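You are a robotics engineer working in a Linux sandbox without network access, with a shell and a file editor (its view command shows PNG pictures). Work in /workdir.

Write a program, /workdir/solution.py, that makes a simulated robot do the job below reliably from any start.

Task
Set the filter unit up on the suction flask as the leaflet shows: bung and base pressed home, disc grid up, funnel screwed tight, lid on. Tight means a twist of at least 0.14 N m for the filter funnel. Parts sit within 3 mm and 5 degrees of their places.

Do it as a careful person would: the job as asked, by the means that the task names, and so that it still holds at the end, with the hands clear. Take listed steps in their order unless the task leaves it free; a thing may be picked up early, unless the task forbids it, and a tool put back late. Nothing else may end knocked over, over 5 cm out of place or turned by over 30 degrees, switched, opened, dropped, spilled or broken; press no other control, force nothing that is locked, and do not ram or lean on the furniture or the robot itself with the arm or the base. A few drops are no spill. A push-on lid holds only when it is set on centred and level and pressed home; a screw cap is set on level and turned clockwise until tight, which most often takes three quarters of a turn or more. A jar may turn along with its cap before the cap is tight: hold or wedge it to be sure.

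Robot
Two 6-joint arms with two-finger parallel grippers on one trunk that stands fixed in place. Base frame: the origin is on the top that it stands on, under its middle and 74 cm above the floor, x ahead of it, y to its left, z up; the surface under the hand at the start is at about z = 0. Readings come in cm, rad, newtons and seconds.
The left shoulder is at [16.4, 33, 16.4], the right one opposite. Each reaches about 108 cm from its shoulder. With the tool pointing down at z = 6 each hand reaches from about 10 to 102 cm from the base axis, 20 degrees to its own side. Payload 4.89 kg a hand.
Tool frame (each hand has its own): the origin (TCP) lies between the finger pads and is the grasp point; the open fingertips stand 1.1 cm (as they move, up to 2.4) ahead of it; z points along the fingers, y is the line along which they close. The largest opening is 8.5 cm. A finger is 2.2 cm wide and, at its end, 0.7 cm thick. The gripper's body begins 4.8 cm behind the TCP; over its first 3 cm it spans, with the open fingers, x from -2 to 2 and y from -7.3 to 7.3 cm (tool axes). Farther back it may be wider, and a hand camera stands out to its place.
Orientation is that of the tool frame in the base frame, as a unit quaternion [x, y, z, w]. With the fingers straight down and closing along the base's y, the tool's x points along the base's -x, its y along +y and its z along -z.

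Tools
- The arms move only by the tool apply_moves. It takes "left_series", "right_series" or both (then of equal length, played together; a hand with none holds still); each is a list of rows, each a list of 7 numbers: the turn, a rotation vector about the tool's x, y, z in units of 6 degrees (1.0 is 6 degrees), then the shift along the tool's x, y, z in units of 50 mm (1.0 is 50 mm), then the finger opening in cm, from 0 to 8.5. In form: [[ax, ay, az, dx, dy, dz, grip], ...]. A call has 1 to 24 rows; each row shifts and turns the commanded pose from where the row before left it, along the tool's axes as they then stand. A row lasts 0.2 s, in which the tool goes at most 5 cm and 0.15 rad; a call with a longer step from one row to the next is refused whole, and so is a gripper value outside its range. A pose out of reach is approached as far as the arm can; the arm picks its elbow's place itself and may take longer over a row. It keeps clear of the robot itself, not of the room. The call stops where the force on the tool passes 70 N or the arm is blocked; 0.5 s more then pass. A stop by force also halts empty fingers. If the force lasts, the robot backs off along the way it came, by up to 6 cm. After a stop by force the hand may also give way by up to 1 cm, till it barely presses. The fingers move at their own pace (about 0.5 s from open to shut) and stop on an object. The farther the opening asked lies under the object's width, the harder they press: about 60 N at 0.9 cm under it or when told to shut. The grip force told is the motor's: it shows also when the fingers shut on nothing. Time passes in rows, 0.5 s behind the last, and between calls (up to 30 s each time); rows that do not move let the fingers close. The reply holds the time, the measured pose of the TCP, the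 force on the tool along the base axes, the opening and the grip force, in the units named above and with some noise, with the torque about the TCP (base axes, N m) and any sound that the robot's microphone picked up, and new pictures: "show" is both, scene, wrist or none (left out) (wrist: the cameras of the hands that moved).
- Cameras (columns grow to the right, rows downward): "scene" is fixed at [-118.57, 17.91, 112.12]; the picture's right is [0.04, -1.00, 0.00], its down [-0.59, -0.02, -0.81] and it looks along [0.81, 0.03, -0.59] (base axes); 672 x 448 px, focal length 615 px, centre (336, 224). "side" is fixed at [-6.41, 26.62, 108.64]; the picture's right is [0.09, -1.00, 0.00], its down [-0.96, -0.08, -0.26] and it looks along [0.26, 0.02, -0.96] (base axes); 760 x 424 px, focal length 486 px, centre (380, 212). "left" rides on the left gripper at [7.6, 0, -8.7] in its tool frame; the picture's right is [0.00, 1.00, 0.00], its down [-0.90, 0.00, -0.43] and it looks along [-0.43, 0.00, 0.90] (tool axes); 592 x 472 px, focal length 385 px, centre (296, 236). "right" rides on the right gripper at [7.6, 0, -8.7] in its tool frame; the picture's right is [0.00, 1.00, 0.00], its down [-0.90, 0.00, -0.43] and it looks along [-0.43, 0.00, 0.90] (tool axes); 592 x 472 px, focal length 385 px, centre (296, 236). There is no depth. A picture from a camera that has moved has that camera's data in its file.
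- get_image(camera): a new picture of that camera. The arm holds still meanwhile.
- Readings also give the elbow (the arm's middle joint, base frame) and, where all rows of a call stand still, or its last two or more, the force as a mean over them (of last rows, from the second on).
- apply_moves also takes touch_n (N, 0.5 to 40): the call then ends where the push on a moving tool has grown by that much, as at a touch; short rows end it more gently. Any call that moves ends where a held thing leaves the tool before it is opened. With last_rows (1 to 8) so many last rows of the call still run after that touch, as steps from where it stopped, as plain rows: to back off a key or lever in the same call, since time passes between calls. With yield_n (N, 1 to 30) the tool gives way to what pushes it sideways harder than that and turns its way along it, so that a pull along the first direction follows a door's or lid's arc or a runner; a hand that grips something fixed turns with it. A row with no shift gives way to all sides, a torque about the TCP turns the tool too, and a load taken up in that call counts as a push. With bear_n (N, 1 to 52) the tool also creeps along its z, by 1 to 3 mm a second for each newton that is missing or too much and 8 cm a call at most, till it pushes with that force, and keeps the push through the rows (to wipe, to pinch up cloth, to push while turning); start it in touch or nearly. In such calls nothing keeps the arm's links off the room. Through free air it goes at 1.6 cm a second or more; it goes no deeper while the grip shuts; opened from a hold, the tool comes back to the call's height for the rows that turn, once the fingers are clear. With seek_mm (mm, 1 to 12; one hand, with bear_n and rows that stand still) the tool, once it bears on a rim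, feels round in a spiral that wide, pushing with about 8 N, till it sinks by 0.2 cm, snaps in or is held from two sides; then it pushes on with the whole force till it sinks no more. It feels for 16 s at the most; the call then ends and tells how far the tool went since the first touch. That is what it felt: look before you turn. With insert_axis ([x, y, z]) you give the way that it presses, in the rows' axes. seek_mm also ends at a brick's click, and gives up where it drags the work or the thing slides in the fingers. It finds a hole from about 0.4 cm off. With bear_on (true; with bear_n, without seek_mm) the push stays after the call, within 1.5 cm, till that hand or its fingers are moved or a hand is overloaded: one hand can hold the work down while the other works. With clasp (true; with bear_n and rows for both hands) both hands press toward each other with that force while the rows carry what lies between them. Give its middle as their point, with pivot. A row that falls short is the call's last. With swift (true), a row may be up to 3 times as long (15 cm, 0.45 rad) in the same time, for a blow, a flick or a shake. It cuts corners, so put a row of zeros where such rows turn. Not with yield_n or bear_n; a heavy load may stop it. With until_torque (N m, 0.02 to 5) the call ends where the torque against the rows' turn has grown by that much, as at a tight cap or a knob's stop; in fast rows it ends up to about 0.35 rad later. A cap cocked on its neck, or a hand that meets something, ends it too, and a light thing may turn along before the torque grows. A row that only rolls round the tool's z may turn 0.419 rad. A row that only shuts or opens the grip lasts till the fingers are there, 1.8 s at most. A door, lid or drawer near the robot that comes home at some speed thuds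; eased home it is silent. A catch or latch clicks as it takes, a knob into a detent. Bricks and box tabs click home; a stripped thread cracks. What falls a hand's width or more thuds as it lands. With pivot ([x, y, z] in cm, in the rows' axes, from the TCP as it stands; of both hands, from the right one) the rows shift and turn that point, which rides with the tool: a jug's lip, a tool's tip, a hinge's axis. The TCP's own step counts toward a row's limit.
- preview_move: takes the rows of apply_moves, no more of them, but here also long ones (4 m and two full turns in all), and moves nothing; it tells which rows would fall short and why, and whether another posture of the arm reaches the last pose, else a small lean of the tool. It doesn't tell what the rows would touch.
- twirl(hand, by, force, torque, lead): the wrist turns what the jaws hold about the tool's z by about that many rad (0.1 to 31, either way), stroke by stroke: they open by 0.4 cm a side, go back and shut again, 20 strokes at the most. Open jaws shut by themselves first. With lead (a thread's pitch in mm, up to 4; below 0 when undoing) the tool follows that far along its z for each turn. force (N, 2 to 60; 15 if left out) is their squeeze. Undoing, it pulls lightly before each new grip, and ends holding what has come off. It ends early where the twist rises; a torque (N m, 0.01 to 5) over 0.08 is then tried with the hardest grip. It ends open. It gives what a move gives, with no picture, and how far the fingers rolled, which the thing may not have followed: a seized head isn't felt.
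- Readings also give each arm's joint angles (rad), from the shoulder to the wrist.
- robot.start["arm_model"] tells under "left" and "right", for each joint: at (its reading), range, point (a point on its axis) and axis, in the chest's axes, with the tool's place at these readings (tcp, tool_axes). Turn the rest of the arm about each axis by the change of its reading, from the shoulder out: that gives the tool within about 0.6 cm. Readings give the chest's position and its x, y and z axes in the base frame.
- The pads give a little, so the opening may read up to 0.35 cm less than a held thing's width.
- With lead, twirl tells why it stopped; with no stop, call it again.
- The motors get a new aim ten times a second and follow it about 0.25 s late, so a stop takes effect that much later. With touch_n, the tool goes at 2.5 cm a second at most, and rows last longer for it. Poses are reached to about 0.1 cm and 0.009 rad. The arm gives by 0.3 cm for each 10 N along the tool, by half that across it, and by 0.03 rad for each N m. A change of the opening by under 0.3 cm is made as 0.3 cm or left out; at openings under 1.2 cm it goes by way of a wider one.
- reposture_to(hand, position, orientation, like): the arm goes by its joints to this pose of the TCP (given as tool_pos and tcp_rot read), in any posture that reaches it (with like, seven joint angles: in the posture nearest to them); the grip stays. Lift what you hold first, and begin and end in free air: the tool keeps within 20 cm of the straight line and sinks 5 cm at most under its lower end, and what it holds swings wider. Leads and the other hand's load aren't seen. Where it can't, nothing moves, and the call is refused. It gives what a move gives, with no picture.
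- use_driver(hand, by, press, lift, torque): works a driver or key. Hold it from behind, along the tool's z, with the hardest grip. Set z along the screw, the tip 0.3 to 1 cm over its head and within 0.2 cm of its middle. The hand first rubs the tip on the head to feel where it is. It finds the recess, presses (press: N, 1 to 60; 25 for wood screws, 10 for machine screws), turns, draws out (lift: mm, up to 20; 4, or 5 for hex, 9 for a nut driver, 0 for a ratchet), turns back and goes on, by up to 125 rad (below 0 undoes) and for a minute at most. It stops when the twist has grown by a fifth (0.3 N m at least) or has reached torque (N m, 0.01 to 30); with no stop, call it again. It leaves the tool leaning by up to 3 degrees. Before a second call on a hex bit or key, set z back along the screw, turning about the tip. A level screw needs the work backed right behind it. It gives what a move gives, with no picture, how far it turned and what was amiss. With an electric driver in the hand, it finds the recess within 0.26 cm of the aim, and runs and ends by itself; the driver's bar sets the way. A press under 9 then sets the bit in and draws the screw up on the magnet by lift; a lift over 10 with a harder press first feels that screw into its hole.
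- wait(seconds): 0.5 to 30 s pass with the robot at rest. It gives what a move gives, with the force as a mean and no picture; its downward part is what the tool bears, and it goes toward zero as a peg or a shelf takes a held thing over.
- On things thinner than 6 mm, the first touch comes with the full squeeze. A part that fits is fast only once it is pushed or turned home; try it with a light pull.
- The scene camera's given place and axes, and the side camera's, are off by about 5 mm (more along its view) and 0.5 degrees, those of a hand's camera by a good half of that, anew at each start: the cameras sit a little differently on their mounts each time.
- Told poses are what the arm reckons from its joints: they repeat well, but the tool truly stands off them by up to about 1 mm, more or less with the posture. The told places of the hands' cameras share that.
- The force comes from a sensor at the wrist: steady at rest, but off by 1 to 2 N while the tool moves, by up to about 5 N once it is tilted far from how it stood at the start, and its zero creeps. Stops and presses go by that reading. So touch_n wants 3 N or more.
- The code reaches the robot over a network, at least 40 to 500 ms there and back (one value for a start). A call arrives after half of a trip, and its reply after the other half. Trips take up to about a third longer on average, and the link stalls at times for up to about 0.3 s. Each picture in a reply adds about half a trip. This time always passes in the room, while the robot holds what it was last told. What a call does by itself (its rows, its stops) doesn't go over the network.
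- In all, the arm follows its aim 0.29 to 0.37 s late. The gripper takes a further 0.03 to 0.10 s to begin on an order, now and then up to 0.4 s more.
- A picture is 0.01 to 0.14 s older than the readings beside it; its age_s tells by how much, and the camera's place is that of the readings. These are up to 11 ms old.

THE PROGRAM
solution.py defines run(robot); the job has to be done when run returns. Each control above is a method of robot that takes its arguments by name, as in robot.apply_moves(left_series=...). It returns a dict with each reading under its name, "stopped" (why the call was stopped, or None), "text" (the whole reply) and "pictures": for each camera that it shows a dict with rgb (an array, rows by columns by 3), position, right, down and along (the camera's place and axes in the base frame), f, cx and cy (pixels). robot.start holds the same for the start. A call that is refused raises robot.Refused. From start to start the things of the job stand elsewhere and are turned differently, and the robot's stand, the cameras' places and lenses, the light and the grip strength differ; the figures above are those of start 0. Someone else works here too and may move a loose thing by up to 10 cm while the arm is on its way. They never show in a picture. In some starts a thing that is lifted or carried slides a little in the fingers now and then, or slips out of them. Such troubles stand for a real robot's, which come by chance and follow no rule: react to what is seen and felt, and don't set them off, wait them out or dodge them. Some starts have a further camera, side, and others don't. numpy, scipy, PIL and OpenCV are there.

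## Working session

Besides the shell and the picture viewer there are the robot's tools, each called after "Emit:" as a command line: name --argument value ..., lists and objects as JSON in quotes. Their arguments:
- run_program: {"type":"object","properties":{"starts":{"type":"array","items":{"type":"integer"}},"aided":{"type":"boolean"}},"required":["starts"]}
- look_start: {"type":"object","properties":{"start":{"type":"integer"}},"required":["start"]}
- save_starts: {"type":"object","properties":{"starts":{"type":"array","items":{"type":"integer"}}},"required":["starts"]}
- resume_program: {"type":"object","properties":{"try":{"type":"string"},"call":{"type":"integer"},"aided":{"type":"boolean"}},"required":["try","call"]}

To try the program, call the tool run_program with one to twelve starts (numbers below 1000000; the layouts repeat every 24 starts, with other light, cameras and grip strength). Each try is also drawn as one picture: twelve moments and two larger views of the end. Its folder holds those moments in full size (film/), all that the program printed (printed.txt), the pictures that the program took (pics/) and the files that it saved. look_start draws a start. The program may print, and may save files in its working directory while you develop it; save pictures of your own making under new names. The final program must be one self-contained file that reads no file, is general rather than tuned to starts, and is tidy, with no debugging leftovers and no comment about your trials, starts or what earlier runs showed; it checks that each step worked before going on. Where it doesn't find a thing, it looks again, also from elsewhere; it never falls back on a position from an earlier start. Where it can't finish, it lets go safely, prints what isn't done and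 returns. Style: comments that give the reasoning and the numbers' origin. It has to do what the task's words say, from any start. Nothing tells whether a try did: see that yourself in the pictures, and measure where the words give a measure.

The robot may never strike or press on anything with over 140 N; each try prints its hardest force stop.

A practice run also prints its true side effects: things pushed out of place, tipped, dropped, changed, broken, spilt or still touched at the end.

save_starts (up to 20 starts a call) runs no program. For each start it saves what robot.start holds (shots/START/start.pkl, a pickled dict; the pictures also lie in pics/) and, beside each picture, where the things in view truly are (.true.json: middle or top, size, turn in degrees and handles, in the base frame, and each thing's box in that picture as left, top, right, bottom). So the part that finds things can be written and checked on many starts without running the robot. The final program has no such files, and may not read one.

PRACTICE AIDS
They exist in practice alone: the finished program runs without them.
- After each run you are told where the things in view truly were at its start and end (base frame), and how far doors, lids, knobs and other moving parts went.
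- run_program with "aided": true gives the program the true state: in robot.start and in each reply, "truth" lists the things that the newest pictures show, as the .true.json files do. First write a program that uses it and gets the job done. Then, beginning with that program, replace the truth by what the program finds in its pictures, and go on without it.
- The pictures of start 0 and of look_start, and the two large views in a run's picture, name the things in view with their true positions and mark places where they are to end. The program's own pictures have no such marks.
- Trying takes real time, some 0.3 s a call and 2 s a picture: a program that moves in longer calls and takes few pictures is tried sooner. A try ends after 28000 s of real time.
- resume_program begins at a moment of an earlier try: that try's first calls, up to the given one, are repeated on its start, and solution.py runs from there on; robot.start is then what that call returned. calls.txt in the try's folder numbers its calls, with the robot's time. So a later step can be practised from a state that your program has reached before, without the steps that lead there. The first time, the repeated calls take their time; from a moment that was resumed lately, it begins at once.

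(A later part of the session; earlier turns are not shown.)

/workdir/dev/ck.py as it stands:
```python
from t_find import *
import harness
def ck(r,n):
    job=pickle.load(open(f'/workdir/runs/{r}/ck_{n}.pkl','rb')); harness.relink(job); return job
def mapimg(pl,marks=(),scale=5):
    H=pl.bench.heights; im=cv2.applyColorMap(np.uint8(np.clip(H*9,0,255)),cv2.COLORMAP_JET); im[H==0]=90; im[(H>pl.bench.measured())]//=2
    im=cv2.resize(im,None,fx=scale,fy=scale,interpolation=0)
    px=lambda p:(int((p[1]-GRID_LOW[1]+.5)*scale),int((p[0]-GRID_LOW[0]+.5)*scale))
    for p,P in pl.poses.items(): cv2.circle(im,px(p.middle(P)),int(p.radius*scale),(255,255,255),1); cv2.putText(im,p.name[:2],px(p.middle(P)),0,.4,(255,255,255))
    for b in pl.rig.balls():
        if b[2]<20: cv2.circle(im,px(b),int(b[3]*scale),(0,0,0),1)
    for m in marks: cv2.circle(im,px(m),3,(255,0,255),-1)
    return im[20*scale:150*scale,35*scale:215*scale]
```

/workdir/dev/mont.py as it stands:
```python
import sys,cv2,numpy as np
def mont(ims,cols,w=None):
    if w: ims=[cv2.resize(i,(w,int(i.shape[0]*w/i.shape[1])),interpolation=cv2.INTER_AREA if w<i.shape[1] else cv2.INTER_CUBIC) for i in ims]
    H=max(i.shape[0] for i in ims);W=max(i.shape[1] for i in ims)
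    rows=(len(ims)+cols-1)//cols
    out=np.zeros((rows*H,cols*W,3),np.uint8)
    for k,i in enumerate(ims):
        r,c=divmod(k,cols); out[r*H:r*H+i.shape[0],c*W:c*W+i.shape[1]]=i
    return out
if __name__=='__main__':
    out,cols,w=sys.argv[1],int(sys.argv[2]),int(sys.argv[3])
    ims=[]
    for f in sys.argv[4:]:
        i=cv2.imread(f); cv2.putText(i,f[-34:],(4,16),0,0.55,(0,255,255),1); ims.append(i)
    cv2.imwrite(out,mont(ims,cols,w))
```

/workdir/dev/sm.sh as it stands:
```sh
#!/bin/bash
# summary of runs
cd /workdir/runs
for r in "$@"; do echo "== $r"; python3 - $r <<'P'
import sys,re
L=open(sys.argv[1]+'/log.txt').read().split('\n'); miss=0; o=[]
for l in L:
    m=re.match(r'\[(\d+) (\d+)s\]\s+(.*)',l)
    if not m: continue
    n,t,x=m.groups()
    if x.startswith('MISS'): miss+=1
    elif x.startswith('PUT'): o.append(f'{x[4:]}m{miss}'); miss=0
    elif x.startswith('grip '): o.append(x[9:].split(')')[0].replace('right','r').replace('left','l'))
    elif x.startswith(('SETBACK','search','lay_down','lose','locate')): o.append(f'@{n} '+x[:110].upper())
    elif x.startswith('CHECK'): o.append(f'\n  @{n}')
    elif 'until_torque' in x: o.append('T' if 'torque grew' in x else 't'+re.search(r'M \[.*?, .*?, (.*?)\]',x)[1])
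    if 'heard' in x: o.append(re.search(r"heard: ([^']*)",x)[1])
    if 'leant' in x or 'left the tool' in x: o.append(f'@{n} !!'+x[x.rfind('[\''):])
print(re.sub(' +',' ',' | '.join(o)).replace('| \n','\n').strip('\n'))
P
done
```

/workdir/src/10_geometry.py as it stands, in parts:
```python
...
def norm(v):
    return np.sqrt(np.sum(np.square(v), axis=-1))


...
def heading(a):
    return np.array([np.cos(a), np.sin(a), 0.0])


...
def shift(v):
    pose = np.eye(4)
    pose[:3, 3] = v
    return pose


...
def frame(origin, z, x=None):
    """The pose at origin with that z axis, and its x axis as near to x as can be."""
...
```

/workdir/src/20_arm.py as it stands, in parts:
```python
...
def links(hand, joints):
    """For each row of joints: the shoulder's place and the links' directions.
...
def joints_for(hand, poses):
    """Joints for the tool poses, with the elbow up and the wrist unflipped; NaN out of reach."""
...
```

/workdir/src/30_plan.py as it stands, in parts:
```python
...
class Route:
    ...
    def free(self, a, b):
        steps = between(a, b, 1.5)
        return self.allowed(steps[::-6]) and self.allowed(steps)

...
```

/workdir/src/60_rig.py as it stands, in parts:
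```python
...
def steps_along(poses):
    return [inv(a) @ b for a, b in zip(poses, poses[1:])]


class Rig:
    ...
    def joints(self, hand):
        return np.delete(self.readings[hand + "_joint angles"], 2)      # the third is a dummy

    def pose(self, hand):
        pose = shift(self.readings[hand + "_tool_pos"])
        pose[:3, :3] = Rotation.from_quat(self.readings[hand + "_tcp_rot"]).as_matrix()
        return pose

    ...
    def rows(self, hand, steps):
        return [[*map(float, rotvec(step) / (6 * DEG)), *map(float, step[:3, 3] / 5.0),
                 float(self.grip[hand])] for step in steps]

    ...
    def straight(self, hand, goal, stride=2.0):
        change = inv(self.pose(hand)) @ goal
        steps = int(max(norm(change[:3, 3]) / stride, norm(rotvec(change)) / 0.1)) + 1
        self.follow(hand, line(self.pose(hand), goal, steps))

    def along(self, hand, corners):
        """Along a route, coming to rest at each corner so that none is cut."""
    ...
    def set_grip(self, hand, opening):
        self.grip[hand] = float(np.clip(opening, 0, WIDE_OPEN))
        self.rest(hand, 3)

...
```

```bash
cd /workdir/runs; ../dev/sm.sh 031_start0 031_start8 031_start11 031_start13
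```

```text
== 031_start0
 @0 | l -0 c2.7 | bung [-0.04 -0.02 9.79]m0 | snap 
 @137 | l 60 c1.9 | base [ 0.08 -0.01 8.83]m0 | @170 LOSE FLASK | @170 SETBACK SETBACK('IT DOES NOT SIT UPRIGHT IN ITS SEAT') 
 @170 | @170 LOCATE BUNG | @170 SEARCH BUNG | @317 SETBACK SETBACK('THE BUNG IS NOWHERE TO BE SEEN') 
 @317 | @317 LOCATE BUNG | @317 SEARCH BUNG | @469 SETBACK SETBACK('THE BUNG IS NOWHERE TO BE SEEN') 
 @469 | @469 LOCATE BUNG | @469 SEARCH BUNG | @481 SETBACK BLOCKED('THE ARM FELL SHORT OF ITS AIM') 
 @481 | @481 LOCATE BUNG | @481 SEARCH BUNG | @488 SETBACK BLOCKED('THE ARM FELL SHORT OF ITS AIM')
== 031_start8
 @0 | r -30 c3.9 | bung [ 0.01 -0.03 9.92]m0 | snap 
 @124 | r 60 c2.8 | base [ 0.05 -0.1 7.79]m3 | snap | @177 !!['the right upper arm leant on something, up to 9 N', 'heard: snap'] | @178 !!['the right upper arm leant on something, up to 6 N'] 
 @180 | r -30 c12.4 | @190 LAY_DOWN RIGHT | disc [-34.46 13.32 0.05]m0 | r -0 c2.4 | disc [ 0.06 0.07 15.46]m6 
 @257 | r -135 c16.1 | @268 LAY_DOWN RIGHT | @269 !!['st 10: the held thing left the tool'] | @269 SETBACK SETBACK('IT SLIPPED OUT OF THE FINGERS') 
 @270 | @270 LOCATE FUNNEL | @270 SEARCH FUNNEL | r -105 c12.1 | @297 LAY_DOWN RIGHT | funnel [ 38.99 -12.39 2.84]m0 | r 60 c2.2 | funnel [-0. -0.02 15.23]m0 | r -0 c1.7 | @343 !!['the right upper arm leant on something, up to 6 N'] | t-0.01 | t-0.03 | t-0.02 | t-0.03 | t-0.02 | t-0.01 | t-0.02 | t-0.03 | t-0.03 | t-0.03 | t-0.04 | t-0.04 | t-0.03 | t-0.04 | t-0.02 | t-0.03 | t-0.01 | @428 !!['the right upper arm leant on something, up to 4 N'] | t-0.04 | t-0.05 | t-0.06 | t-0.04 | t-0.03 | t-0.02 | t-0.06 | @460 !!['the right upper arm leant on something, up to 4 N'] | t-0.01 | t-0.01 | t-0.03 | t-0.03 | t-0.03 | @485 !!['the right upper arm leant on something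, up to 5 N'] | t-0.01 | t-0.02 | t-0.02 | t-0.01 | t-0.02 | t-0.03 | t-0.03 | t-0.01 | t-0.02 | t-0.02 | t-0.01 | t-0.01 | t-0.03 | t-0.01 | t-0.01 | t-0.01 | t-0.02 | @573 !!['the right upper arm leant on something, up to 9 N'] | t-0.02 | t0.0 | t-0.01 | t-0.02 | t-0.02 | t-0.02 | t-0.02 | t-0.03 | t-0.03 | t-0.02 | t-0.03 | t-0.03 | t-0.03 | t-0.02 | t-0.03 | t-0.04 | t-0.02 | t-0.01 | t-0.02 | t-0.03 | t-0.01 | t-0.04 | t-0.02 | t-0.02 | t-0.03 | t-0.03 | t-0.02 | t-0.03 | t-0.03 | t-0.02 | t-0.04 | t-0.01 | t-0.02 | t-0.02 | t-0.02 | t-0.02 | t-0.02 | t-0.02 | t-0.03 | t-0.02 | t-0.03 | t-0.03 | @783 !!['the right upper arm leant on something, up to 6 N'] | t-0.04 | t-0.02 | t-0.04 | t-0.02 | t-0.04 | t-0.01 | t-0.02 | t-0.03 | t0.01 | t-0.03 | t-0.03 | t-0.02 | t-0.01 | t-0.02 | t-0.03 | t0.01 | t-0.04 | t-0.02 | t-0.01 | t-0.01 | t0.01 | t-0.04 | t-0.02 | t-0.01 | t-0.02 | t-0.01 | t-0.01 | t-0.01 | t-0.02 | t-0.01 | t-0.01 | t-0.02 | t-0.03 | t-0.04 | t-0.01 | t-0.03 | t-0.01 | t-0.02 | t-0.01 | t-0.01 | t-0.02 | t-0.01 | t-0.02 | @998 !!['the right upper arm leant on something, up to 5 N'] | t-0.04 | t-0.02 | t-0.04 | t0.0 | t-0.03 | t-0.03 | @1028 !!['the right upper arm leant on something, up to 4 N'] | t-0.02 | t-0.02 | t-0.02 | t-0.01 | t-0.03 | t-0.01 | t0.0 | t-0.01 | t-0.03 | t-0.01 | t-0.01 | t0.01 | t-0.01 | t-0.03 | t0.0 | t0.0 | t0.0 | t0.0 | t-0.01 | t-0.01 | t0.02 | t-0.01 | t0.0 | t0.0 | t-0.01 | t0.0 | t0.0 | t-0.01 | t-0.02 | t-0.02 | t-0.02 | t-0.01 | t-0.03 | t-0.01 | t-0.01 | t-0.02 | t-0.02 | t0.01 | t0.03 | t0.04 | t0.03 | t0.03 | t0.0 | t0.0 | t-0.01 | t0.01 | t0.0 | t0.01 | @1268 !!['the right upper arm leant on something, up to 5 N'] | t-0.03 | t-0.01 | t-0.03 | t0.01 | t-0.02 | t-0.02 | t-0.02 | t-0.02 | t-0.02 | t-0.01 | t-0.02 | t-0.02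 | t-0.03 | t-0.02 | t-0.03 | t-0.02 | t-0.03 | t-0.02 | t-0.02 | t-0.03 | t-0.02 | t-0.02 | t0.0 | t-0.04 | t-0.01 | t0.01 | t-0.03 | t-0.02 | t-0.02 | t-0.02 | t-0.02 | t-0.01 | t0.0 | t0.01 | t-0.02 | t-0.01 | t-0.02 | t-0.05 | t-0.05 | t-0.03 | t-0.02 | t-0.04 | t-0.04 | t-0.02 | t-0.02 | t-0.01 | t-0.03 | t-0.01 | t-0.03 | t-0.04 | t-0.03 | t-0.02 | t-0.02 | t-0.01 | t0.0 | t-0.01 | t-0.02 | t-0.02 | t-0.03 | t-0.02 | t-0.03 | t-0.02 | t-0.03 | t-0.01 | t-0.03 | t-0.04 | t-0.03 | t-0.04 | t-0.02 | t-0.03 | t-0.03 | t-0.01 | t-0.07 | t-0.08 | t-0.04 | t-0.02 | t-0.04 | t-0.07 | t-0.03 | t-0.03 | t-0.03 | t-0.02 | t-0.04 | t-0.02 | t-0.04 | t-0.05 | t-0.02 | t-0.04 | t-0.02 | t-0.01 | t-0.02 | t-0.04 | t-0.03 | t-0.05 | t-0.05 | @1739 !!] | @1740 SETBACK SETBACK('THE RIGHT UPPER ARM LEANT ON SOMETHING, UP TO 5 N') | @1740 !!) 
 @1743 | r -0 c1.0 | @1749 !!['the right upper arm leant on something, up to 7 N', 'stops so far: 1'] | t-0.02 | @1750 !!] | @1751 !!['the right upper arm leant on something, up to 5 N', 'stops so far: 1'] | @1751 SETBACK SETBACK('THE RIGHT UPPER ARM LEANT ON SOMETHING, UP TO 7 N') | @1751 !!) 
 @1754 | r -0 c0.8 | t-0.02 | t0.01 | t0.02 | t0.01 | t0.0 | t0.04 | T | T 
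 @1799 | r -15 c2.5 | lid [ 0.05 0.06 22.02]m0
== 031_start11
 @0 | r -45 c4.1 | bung [ 0.07 -0.02 10.01]m0 | snap | @128 !!['st 5: the held thing left the tool'] 
 @130 | r 30 c1.1 | base [ 0.01 -0.18 7.78]m6 | snap 
 @197 | r -0 c3.8 | disc [-0.01 -0.01 15.46]m0 
 @227 | @227 LOCATE FUNNEL | @227 SEARCH FUNNEL | @297 LOSE FUNNEL | l 60 c1.6 | funnel [-0.01 0.09 15.21]m0 | r -0 c1.5 | t0.05 | T | T 
 @345 | r -15 c1.6 | @357 !!['st 4: the held thing left the tool'] | @357 SETBACK SETBACK('IT SLIPPED OUT OF THE FINGERS') 
 @358 | @358 LOCATE LID | @358 SEARCH LID | r -0 c2.1 | lid [ 0. -0.12 21.92]m1
== 031_start13
 @0 | @30 !!['the left upper arm leant on something, up to 79 N', 'hardest press of base, trunk or arm so far: 78 N', 'stops so far: 1', 'st 19: the arm was blocked'] | @31 !!['the left upper arm leant on something, up to 80 N', 'hardest press of base, trunk or arm so far: 80 N', 'stops so far: 2', 'st 5: the arm was blocked (upper arm on something outside)'] | @31 SETBACK BLOCKED('STOPPED IN ROW 19 (LEFT HAND): THE ARM WAS BLOCKED; THE COMMANDED POSE IS NOW THE MEASURED ON 
 @31 | @32 !!['the left upper arm leant on something, up to 53 N', 'hardest press of base, trunk or arm so far: 80 N', 'stops so far: 2'] | @33 !!['the left upper arm leant on something, up to 81 N', 'hardest press of base, trunk or arm so far: 81 N', 'stops so far: 3', 'st 3: the arm was blocked (upper arm on something outside)'] | @33 SETBACK BLOCKED('THE LEFT UPPER ARM LEANT ON SOMETHING, UP TO 53 N') | @33 !!) 
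 @33 | @34 !!['the left upper arm leant on something, up to 46 N', 'hardest press of base, trunk or arm so far: 81 N', 'stops so far: 3'] | @35 !!['the left upper arm leant on something, up to 56 N', 'hardest press of base, trunk or arm so far: 81 N', 'stops so far: 3'] | @35 SETBACK BLOCKED('THE LEFT UPPER ARM LEANT ON SOMETHING, UP TO 46 N') | @35 !!) 
 @35 | @36 !!['the left upper arm leant on something, up to 54 N', 'hardest press of base, trunk or arm so far: 81 N', 'stops so far: 3'] | @37 !!['the left upper arm leant on something, up to 61 N', 'hardest press of base, trunk or arm so far: 81 N', 'stops so far: 3'] | @37 SETBACK BLOCKED('THE LEFT UPPER ARM LEANT ON SOMETHING, UP TO 54 N') | @37 !!) 
 @37 | @38 !!['the left upper arm leant on something, up to 56 N', 'hardest press of base, trunk or arm so far: 81 N', 'stops so far: 3'] | @39 !!['the left upper arm leant on something, up to 60 N', 'hardest press of base, trunk or arm so far: 81 N', 'stops so far: 3'] | @39 SETBACK BLOCKED('THE LEFT UPPER ARM LEANT ON SOMETHING, UP TO 56 N') | @39 !!)
```

View /workdir/runs/031_start13/film.png

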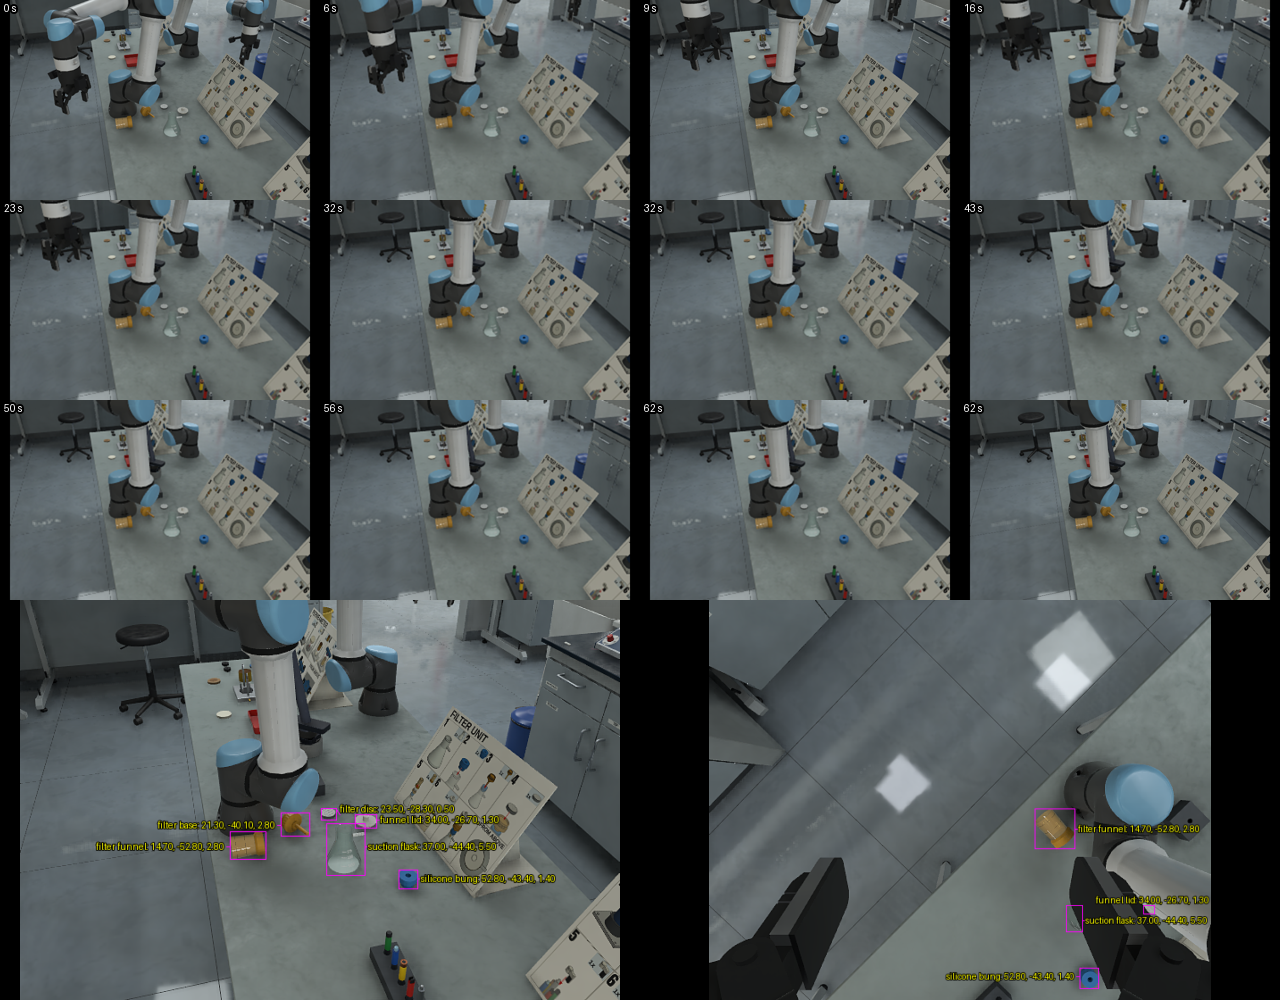

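```bash
cd /workdir/dev; sed -n 1,34p ../runs/031_start13/calls.txt | cut -c1-160; cut -c1-250 ../runs/031_start13/log.txt | head -8; cat > t_b.py <<'E'
from ck import *
job=ck('031_start13',31); pl=job.place; rig=job.rig
print(rig.joints('left'),rig.joints('right'))
cv2.imwrite('../v/m13.png',mapimg(pl))
E
python3 t_b.py; ls ../runs/031_start13/pics | grep png
```

```text
1 1.8 s apply_moves
2 2.1 s get_image
3 4.0 s apply_moves
4 4.4 s get_image
5 6.3 s apply_moves
6 6.7 s get_image
7 8.6 s apply_moves
8 8.9 s get_image
9 9.4 s get_image
10 9.8 s get_image
11 15.5 s apply_moves
12 15.8 s get_image
13 17.4 s apply_moves
14 17.8 s get_image
15 19.6 s apply_moves
16 19.9 s get_image
17 23.4 s apply_moves
18 23.7 s get_image
19 25.4 s apply_moves
20 25.7 s get_image
21 27.6 s apply_moves
22 27.9 s get_image
23 31.6 s apply_moves
24 31.9 s get_image
25 33.6 s apply_moves
26 33.9 s get_image
27 35.8 s apply_moves
28 36.0 s get_image
29 43.5 s apply_moves
30 48.1 s apply_moves
31 49.8 s apply_moves
32 51.1 s apply_moves
33 52.5 s apply_moves
34 53.8 s apply_moves
[0 0s] CHECKPOINT
[30 42s]   l {} n21 g8.5 [31.72, 14.09, 49.72] F [0.1, 0.0, 1.0] M [-0.02, -0.01, 0.01] op 8.51 0.2 ['the left upper arm leant on something, up to 79 N', 'hardest press of base, trunk or arm so far: 78 N', 'stops so far: 1', 'st 19: the arm was block
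[31 43s]   l {} n8 g8.5 [31.89, 14.04, 49.7] F [-0.2, -0.2, 1.3] M [0.0, -0.06, -0.01] op 8.51 0.0 ['the left upper arm leant on something, up to 80 N', 'hardest press of base, trunk or arm so far: 80 N', 'stops so far: 2', 'st 5: the arm was blocked
[31 43s] SETBACK Blocked('stopped in row 19 (left hand): the arm was blocked; the commanded pose is now the measured one')
[31 43s] CHECKPOINT
[32 44s]   l {} n2 g8.5 [32.07, 14.05, 48.66] F [-0.2, 0.2, 1.3] M [-0.06, -0.06, 0.02] op 8.51 0.1 ['the left upper arm leant on something, up to 53 N', 'hardest press of base, trunk or arm so far: 80 N', 'stops so far: 2']
[33 45s]   l {} n5 g8.5 [32.09, 14.08, 48.61] F [-0.9, -0.2, 1.3] M [-0.02, -0.16, -0.02] op 8.51 0.0 ['the left upper arm leant on something, up to 81 N', 'hardest press of base, trunk or arm so far: 81 N', 'stops so far: 3', 'st 3: the arm was bloc
[33 45s] SETBACK Blocked('the left upper arm leant on something, up to 53 N')
[ 0.52 -0.02  1.15  0.81  1.66  2.61] [-1.64  0.09  0.43  0.54  1.97 -1.64]
000_left.png
000_right.png
000_scene.png
000_side.png
002_left.png
004_left.png
007_right.png
009_right.png
010_scene.png
011_side.png
014_left.png
016_left.png
018_left.png
021_left.png
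023_left.png
025_left.png
028_right.png
030_right.png
032_right.png
```

View /workdir/v/m13.png

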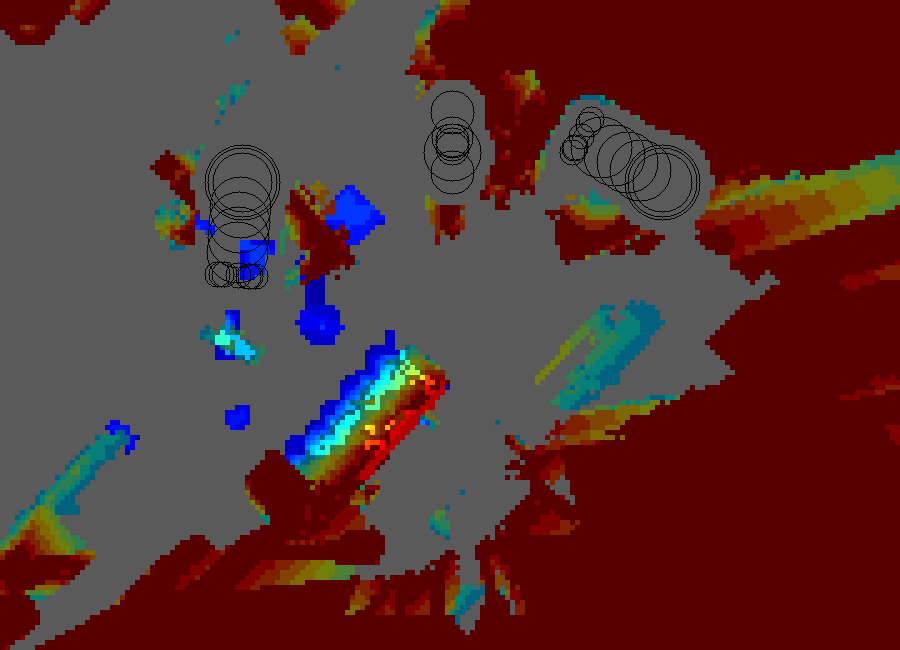

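```bash
cd /workdir/runs/031_start13; python3 ../../dev/mont.py ../../v/a.png 3 600 pics/000_side.png pics/000_scene.png pics/014_left.png pics/021_left.png pics/028_right.png pics/011_side.png
```

```text
(no output)
```

View /workdir/v/a.png

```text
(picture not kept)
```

```bash
cd /workdir; grep -n "^\[17[0-9] \|^\[34[0-9] \|^\[35[0-9] \|^\[175[0-9] \|^\[176[0-9] " runs/031_start8/log.txt | cut -c1-260; cat > solution.py <<'E'
import sys; sys.path.insert(0,'/workdir/dev')
from ck import *
def run(robot):
    job=ck('031_start8',180); rig=job.rig; rig.robot=robot; h='right'
    rig.straight(h,shift(12*Z)@rig.pose(h))
    def truth():
        r=robot.get_image(camera='side' if 'side' in rig.fixed_cameras else 'scene'); T={t['name']:t for t in r['truth']}
        if 'filter base' not in T: T={t['name']:t for t in robot.get_image(camera='scene')['truth']}
        return T.get('filter base')
    def go(pan,lift):
        e=min(max(.9-lift,.4),2.0); q=np.array([pan,lift,e,lift+e,np.pi/2,rig.joints(h)[5]])
        try: rig.along(h,[rig.joints(h),q])
        except Setback as s: print('   ',s)
    def rel(t):
        q=rig.joints(h); d=np.array(t['centre'])-SHOULDER
        return 'pan %.3f lift %.2f out %.2f side %.2f'%(q[0],q[1],d@heading(q[0]),d@heading(q[0]+np.pi/2)),t['centre'],t['tilt']
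    t=truth(); print(rel(t))
    for lift in (-1.1,-.8,-.4,0,.4,-1.4):
        d=np.array(t['centre'])-SHOULDER; R=norm(d[:2]); b=np.arctan2(d[1],d[0]); c0=np.array(t['centre'])
        panfor=lambda out:b-np.arccos(out/R)
        go(panfor(13.5),rig.joints(h)[1]); go(panfor(13.5),lift)
        for out in np.arange(12,7,-.7):
            go(panfor(out),lift); t=truth() or t
            if norm(np.array(t['centre'])-c0)>.15: break
        print(rel(t))
E
```

```text
76:[170 295s] press_home base
77:[174 300s] inspect True base 1 s0.84 n153 [ 20.54 -32.27  11.89] tilt 1.0 z 7.79 TRUE [20.6, -32.3, 11.9] y107.0 t1 z7.7
78:[176 306s]   r {'touch_n': 4.0} n23 g1.2 [20.68, -32.26, 18.02] F [0.5, 0.2, 0.2] M [-0.04, 0.08, 0.0] op 1.17 0.1 ['st 14: TOUCH']
79:[177 309s]   r {'bear_n': 50.0, 'insert_axis': [-0.003966991111297918, 0.000524395394127172, 0.9999919939634484]} n10 g1.2 [20.62, -32.25, 17.84] F [-11.8, 2.6, 49.3] M [0.1, 0.47, 0.01] op 1.21 1.3 ['the right upper arm leant on something, up to 9 N', 'hea
80:[178 310s]   r {'bear_n': 3.0, 'insert_axis': [-0.003966991111297918, 0.000524395394127172, 0.9999919939634484]} n6 g1.2 [20.66, -32.29, 17.85] F [0.3, -0.4, 3.0] M [0.0, 0.09, 0.03] op 1.17 0.0 ['the right upper arm leant on something, up to 6 N']
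81:[178 310s] let_go right
187:[340 643s] inspect True funnel 1 s0.70 n359 [ 20.71 -32.27  19.15] tilt 0.3 z 15.25 TRUE [20.8, -32.3, 19.1] y30.0 t0 z15.2
188:[340 643s] grip way(right -0 c1.7) funnel
189:[342 650s]   r {'touch_n': 6.0} n21 g7.2 [20.78, -32.29, 22.7] F [0.3, 0.3, 0.1] M [-0.03, 0.05, 0.0] op 7.24 0.0 
190:[343 651s]   r {} n3 g4.7 [20.78, -32.3, 22.73] F [0.0, 0.0, 0.2] M [-0.05, 0.01, 0.0] op 5.24 27.6 ['the right upper arm leant on something, up to 6 N']
191:[344 653s]   r {'bear_n': 25.0, 'until_torque': 0.22} n10 g4.7 [20.82, -32.31, 22.69] F [-3.0, -0.1, 23.4] M [0.04, 0.08, -0.01] op 5.24 27.9 ["right hand out of reach, approached as far as the arm can: row 2 (row 2: the arm would meet the robot's body; sh
192:[345 655s]   r {'bear_n': 1.0} n6 g4.7 [20.83, -32.29, 22.7] F [0.3, -0.2, 0.6] M [-0.07, -0.1, -0.03] op 5.24 27.2 
193:[348 660s]   r {} n3 g4.7 [20.75, -32.29, 22.72] F [-0.1, 0.3, 2.6] M [0.01, 0.14, -0.02] op 5.24 27.8 
194:[349 661s]   r {'bear_n': 25.0, 'until_torque': 0.22} n10 g4.7 [20.77, -32.28, 22.68] F [-3.5, 0.7, 23.3] M [0.07, 0.14, -0.03] op 5.24 28.4 ["right hand out of reach, approached as far as the arm can: row 3 (row 3: the arm would meet the robot's body; sho
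195:[350 664s]   r {'bear_n': 1.0} n6 g4.7 [20.8, -32.28, 22.69] F [0.6, 0.0, 0.0] M [-0.03, -0.03, -0.02] op 5.24 28.6 
196:[353 668s]   r {} n3 g4.7 [20.78, -32.26, 22.73] F [-0.1, 0.7, 2.8] M [-0.02, 0.12, -0.02] op 5.24 28.5 
197:[354 670s]   r {'bear_n': 25.0, 'until_torque': 0.22} n10 g4.7 [20.76, -32.19, 22.68] F [-3.7, 1.7, 23.7] M [0.03, 0.19, -0.02] op 5.24 28.2 ["right hand out of reach, approached as far as the arm can: row 3 (row 3: the arm would meet the robot's body; sho
198:[355 672s]   r {'bear_n': 1.0} n6 g4.7 [20.78, -32.19, 22.69] F [0.1, 0.3, 2.8] M [-0.03, 0.02, -0.02] op 5.24 28.3 
199:[358 677s]   r {} n3 g4.7 [20.77, -32.18, 22.6] F [0.6, 0.7, 0.4] M [-0.04, 0.14, -0.03] op 5.24 27.6 
200:[359 678s]   r {'bear_n': 25.0, 'until_torque': 0.22} n10 g4.7 [20.77, -32.17, 22.59] F [-3.6, 2.2, 22.0] M [-0.02, 0.28, -0.03] op 5.24 28.3 ["right hand out of reach, approached as far as the arm can: row 2 (row 2: the arm would meet the robot's body; sh
1123:[1750 3011s]   r {'bear_n': 25.0, 'until_torque': 0.22} n10 g4.7 [20.84, -32.4, 23.05] F [1.4, -4.4, 21.4] M [0.11, 0.01, -0.02] op 5.39 36.9 ["right hand out of reach, approached as far as the arm can: row 2 (row 2: the arm would meet the robot's body; s
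1124:[1751 3013s]   r {'bear_n': 1.0} n6 g4.7 [20.76, -32.35, 23.07] F [1.9, -1.9, 1.0] M [0.04, -0.25, -0.04] op 5.39 36.5 ['the right upper arm leant on something, up to 5 N', 'stops so far: 1']
1125:[1751 3013s] SETBACK Setback('the right upper arm leant on something, up to 7 N')
1126:[1752 3015s]   r {} n3 g4.7 [20.75, -32.35, 23.07] F [1.6, -2.0, 0.9] M [0.05, -0.26, -0.04] op 5.39 36.5 ['stops so far: 1']
1127:[1752 3015s] let_go right
1128:[1753 3016s]   r {} n3 g7.2 [20.63, -32.25, 22.98] F [-0.1, -1.0, 0.5] M [0.15, 0.01, -0.02] op 7.24 0.2 ['stops so far: 1']
1129:[1754 3017s]   r {} n7 g7.2 [20.7, -32.3, 28.97] F [-0.1, -0.9, 0.4] M [0.14, 0.01, -0.03] op 7.24 0.1 ['stops so far: 1']
1130:[1754 3017s] CHECKPOINT
1131:[1754 3017s] screw_tight funnel
1132:[1755 3018s]   r {} n3 g7.2 [20.7, -32.3, 28.96] F [0.0, -1.3, 0.5] M [0.19, 0.01, -0.03] op 7.24 0.0 ['stops so far: 1']
1133:[1756 3019s]   r {} n4 g7.2 [20.6, -32.23, 28.48] F [-0.1, -1.1, 0.6] M [0.16, 0.01, -0.03] op 7.24 0.1 ['stops so far: 1']
1134:[1757 3020s] inspect True funnel 1 s0.69 n366 [ 21.   -32.37  19.13] tilt 0.1 z 15.23 TRUE [21.1, -32.4, 19.1] y37.0 t0 z15.2
1135:[1757 3020s] grip way(right -0 c0.8) funnel
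1136:[1758 3021s]   r {} n2 g7.2 [21.05, -32.37, 28.4] F [-0.4, -0.9, 0.8] M [0.12, -0.03, -0.03] op 7.24 0.1 ['stops so far: 1']
1137:[1759 3024s]   r {'touch_n': 6.0} n20 g7.2 [21.08, -32.46, 22.44] F [0.0, -1.0, 0.9] M [0.14, 0.02, -0.02] op 7.24 0.1 ['stops so far: 1']
1138:[1760 3025s]   r {} n3 g4.7 [21.1, -32.4, 22.48] F [0.0, -1.7, 4.0] M [0.13, 0.04, -0.03] op 5.39 36.4 ['stops so far: 1']
1139:[1761 3029s]   r {'bear_n': 25.0, 'until_torque': 0.22} n9 g4.7 [21.11, -32.5, 22.36] F [-2.4, 0.2, 24.2] M [0.08, 0.03, -0.02] op 5.39 36.7 ['stops so far: 1']
1140:[1762 3031s]   r {'bear_n': 1.0} n6 g4.7 [21.05, -32.43, 22.36] F [0.7, -1.5, 0.5] M [0.13, -0.08, -0.02] op 5.39 36.3 ['stops so far: 1']
1141:[1763 3032s]   r {} n3 g7.2 [21.05, -32.43, 22.36] F [-0.3, -1.2, 0.5] M [0.17, -0.01, -0.02] op 7.24 0.1 ['stops so far: 1']
1142:[1764 3033s]   r {} n7 g7.2 [21.06, -32.42, 22.31] F [0.1, -1.1, 0.9] M [0.16, 0.03, -0.03] op 7.24 0.1 ['stops so far: 1']
1143:[1765 3035s]   r {} n3 g4.7 [21.06, -32.43, 22.36] F [0.0, -1.3, 1.2] M [0.16, -0.01, -0.04] op 5.39 36.4 ['stops so far: 1']
1144:[1766 3038s]   r {'bear_n': 25.0, 'until_torque': 0.22} n9 g4.7 [21.09, -32.48, 22.22] F [-0.9, -1.7, 23.6] M [0.08, 0.1, 0.01] op 5.39 36.4 ['stops so far: 1']
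1145:[1767 3040s]   r {'bear_n': 1.0} n6 g4.7 [21.04, -32.45, 22.21] F [-0.2, -0.9, 0.8] M [0.12, -0.05, -0.03] op 5.39 36.1 ['stops so far: 1']
1146:[1768 3041s]   r {} n3 g7.2 [21.04, -32.45, 22.2] F [0.0, -1.0, 0.6] M [0.16, 0.02, -0.03] op 7.24 0.1 ['stops so far: 1']
1147:[1769 3042s]   r {} n7 g7.2 [21.05, -32.43, 22.19] F [-0.5, -1.1, 0.5] M [0.16, -0.05, -0.03] op 7.24 0.1 ['stops so far: 1']
```

Emit:
resume_program --try "031_start8" --call 180 --aided true

```text
start 8: the program ran to its end; ended at 379 s after 44 calls; force stops 0; side effects: none; picture: runs/032_start8/film.png
truly, at the start (base frame, cm): suction flask middle [20.6, -32.4, 5.5], turned -45.0 degrees; filter disc middle [-2.9, -23.8, 0.5], turned -111.0 degrees; funnel lid middle [44.2, -48.1, 1.3], turned -85.0 degrees; silicone bung middle [10.2, -26.3, 1.4], turned 23.0 degrees; filter base middle [17.4, -14.7, 2.8], turned -144.0 degrees; filter funnel middle [25.7, -50.7, 2.8], turned -175.0 degrees; filter leaflet middle [39.2, -6.4, 13.3], turned -55.0 degrees; stem holder middle [6.0, -13.1, 1.8], turned -45.0 degrees
truly, at the end (base frame, cm): suction flask middle [22.0, -33.1, 5.5], turned -44.0 degrees; filter disc middle [-2.9, -23.8, 0.5], turned -111.0 degrees; funnel lid middle [44.2, -48.1, 1.3], turned -85.0 degrees; silicone bung middle [21.8, -32.9, 11.1], turned 22.0 degrees; filter base middle [21.8, -32.9, 11.7], turned 108.0 degrees; filter funnel middle [25.7, -50.7, 2.8], turned -175.0 degrees; stem holder middle [6.0, -13.1, 1.8], turned -45.0 degrees
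('pan -0.286 lift -0.92 out 11.27 side 13.42', [20.6, -32.3, 11.7], 0)
('pan -0.333 lift -1.10 out 11.33 side 13.76', [21.2, -32.7, 11.7], 0)
('pan -0.382 lift -0.80 out 11.08 side 14.26', [21.6, -32.9, 11.9], 2)
('pan -0.314 lift -0.40 out 11.55 side 13.64', [21.2, -32.6, 11.7], 0)
('pan -0.428 lift 0.00 out 10.55 side 14.70', [21.7, -33.0, 11.9], 3)
('pan -0.326 lift 0.39 out 11.48 side 13.80', [21.3, -32.6, 11.7], 0)
('pan -0.382 lift -1.40 out 11.27 side 14.33', [21.8, -32.9, 11.7], 0)
```

```bash
cd /workdir; grep "^\[344 " runs/031_start8/log.txt; grep -n "^\[48[0-9] " runs/031_start0/log.txt | cut -c1-500; for r in 028_start6 029_start6; do cat runs/$r/solution.py; done
```

```text
[344 653s]   r {'bear_n': 25.0, 'until_torque': 0.22} n10 g4.7 [20.82, -32.31, 22.69] F [-3.0, -0.1, 23.4] M [0.04, 0.08, -0.01] op 5.24 27.9 ["right hand out of reach, approached as far as the arm can: row 2 (row 2: the arm would meet the robot's body; short by 0.0 cm and "]
100:[480 732s]   l {} n8 g1.2 [-5.0, 5.12, 68.24] F [-0.1, -0.3, 0.0] M [0.03, -0.01, 0.01] op 1.19 0.0 ["left hand out of reach, approached as far as the arm can: row 1 (row 1: the arm would meet the robot's body; short by 1.7 cm and 0"]
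101:[481 733s] SETBACK Blocked('the arm fell short of its aim')
102:[481 733s] CHECKPOINT
103:[481 733s] pick_up base
104:[481 733s] locate bung
105:[481 733s] search bung
106:[487 739s]   l {} n3 g1.2 [4.81, 3.33, 63.74] F [-0.8, -1.1, -0.6] M [0.1, -0.12, 0.05] op 1.19 0.1 ["left hand out of reach, approached as far as the arm can: row 1 (row 1: the arm would meet the robot's body; short by 1.2 cm and 0"]
107:[488 740s] SETBACK Blocked('the arm fell short of its aim')
import sys; sys.path.insert(0,'/workdir/dev')
from harness import *
def run(robot):
    rig=Rig(robot); rig.grip['left']=3.4
    print(rig.joints('left'),robot.start['text'])
    job=pickle.load(open('/workdir/runs/027_start6/ck_356.pkl','rb')); relink(job); pl=job.place; pl.rig.robot=robot; pl.rig.readings=robot.start
    V=[]
    for k in range(2):
        pt=np.array([50.,-23.5,24.])
        best=None
        for b in circle(24):
          for roll in circle(4):
            cam=frame(pt,heading(b)*.995-.1*Z,np.cos(roll)*np.cross(heading(b),Z)+np.sin(roll)*Z)@shift([0,4,-34-10*k])
            q,room=pl.space('right').rate((cam@inv(CAMERA))[None,None])
            if room[0]>1:
                c=-abs(np.sin(b-(np.arctan2(-14,-8))))+.001*norm((q[0,0]-pl.rig.joints('right'))*LEVER)
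                if best is None or c<best[0]: best=c,q[0,0]
        if best:
            pl.travel('right',[best[1]]); pl.rig.look('right')
    pl.rig.look('scene')
import sys; sys.path.insert(0,'/workdir/dev')
from harness import *
from scipy.optimize import least_squares
def run(robot):
    rig=Rig(robot); rig.grip['left']=3.4; h='left'
    rig.straight(h,shift(12*Z)@rig.pose(h))
    def where():
        T={t['name']:t for t in robot.get_image(camera='scene')['truth']}; t=T['filter funnel']; return np.array([*t['centre'][:2],22.55]),t['tilt']
    def q_for(F,s,f,up):
        # funnel centre lies at side s, f (level) beyond the forearm end; axis is up above the rim there
        def res(x):
            q=np.r_[x,0,1.57,0]; sh,side,upper,_,fore=links(h,q)[0][:5]; out=unit(flat(fore))
            p=sh+UPPER_ARM*upper+FOREARM*fore+s*side+f*fore/(fore@out)
            return p-F-up*Z
        x=least_squares(res,[1,1,.8]).x
        return np.r_[x,x[1]+x[2]+np.pi/2,1.57,.7]
    q=rig.joints(h).copy(); q[3]+=np.pi/2; rig.along(h,[rig.joints(h),q])
    for s,f in [(.7,0),(.7,6),(.7,7.5),(.7,9),(-5,3),(-7,3),(-8.5,3),(-6.5,6),(9.5,3),(13.4,3),(19,3),(22,3),(13.4,6),(7.5,3),(6,3)]:
        F,tilt=where()
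        if tilt>3: print('tipped'); break
        rig.along(h,[rig.joints(h),q_for(F,s,f,10)]); rig.along(h,[rig.joints(h),q_for(F,s,f,7)])
        for up in np.arange(6.6,0,-.4):
            goal=tool_poses(h,q_for(F,s,f,up))[0]; rig.straight(h,goal,.2)
            lag=rig.pose(h)[2,3]-goal[2,3]; lean='leant' in rig.readings['text']
            if lean or lag>.2: break
            if up<4.5 and norm(where()[0]-F)>.25: break
        print(s,f,'up %.2f lag %.2f'%(up,lag),lean,where()[0]-F,rig.joints(h))
        rig.along(h,[rig.joints(h),q_for(F,s,f,10)])
```

```bash
cd /workdir
cat > solution.py <<'E'
import sys; sys.path.insert(0,'/workdir/dev')
from ck import *
def run(robot):
    rig=Rig(robot); h='right'
    print(rig.joints('left'),rig.joints('right'))
    rig.set_grip(h,0)
    sh,side,upper,across,fore=links('left',rig.joints('left'))[0][:5]
    for u in (0,20,42.5):
      p=sh+13.8*side+u*upper; d=side
      for dist in (16,12,9,7,5):
        goal=frame(p+d*(dist+2.46),-d,Z)
        t=time.time(); r=robot.preview_move(right_series=rig.rows(h,steps_along([rig.pose(h),goal@shift(-8*Z),goal])))
        print(u,dist,joints_for(h,goal),'%.2f'%(time.time()-t),{k:v for k,v in r.items() if k!='pictures'})
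E
```

```text
(no output)
```

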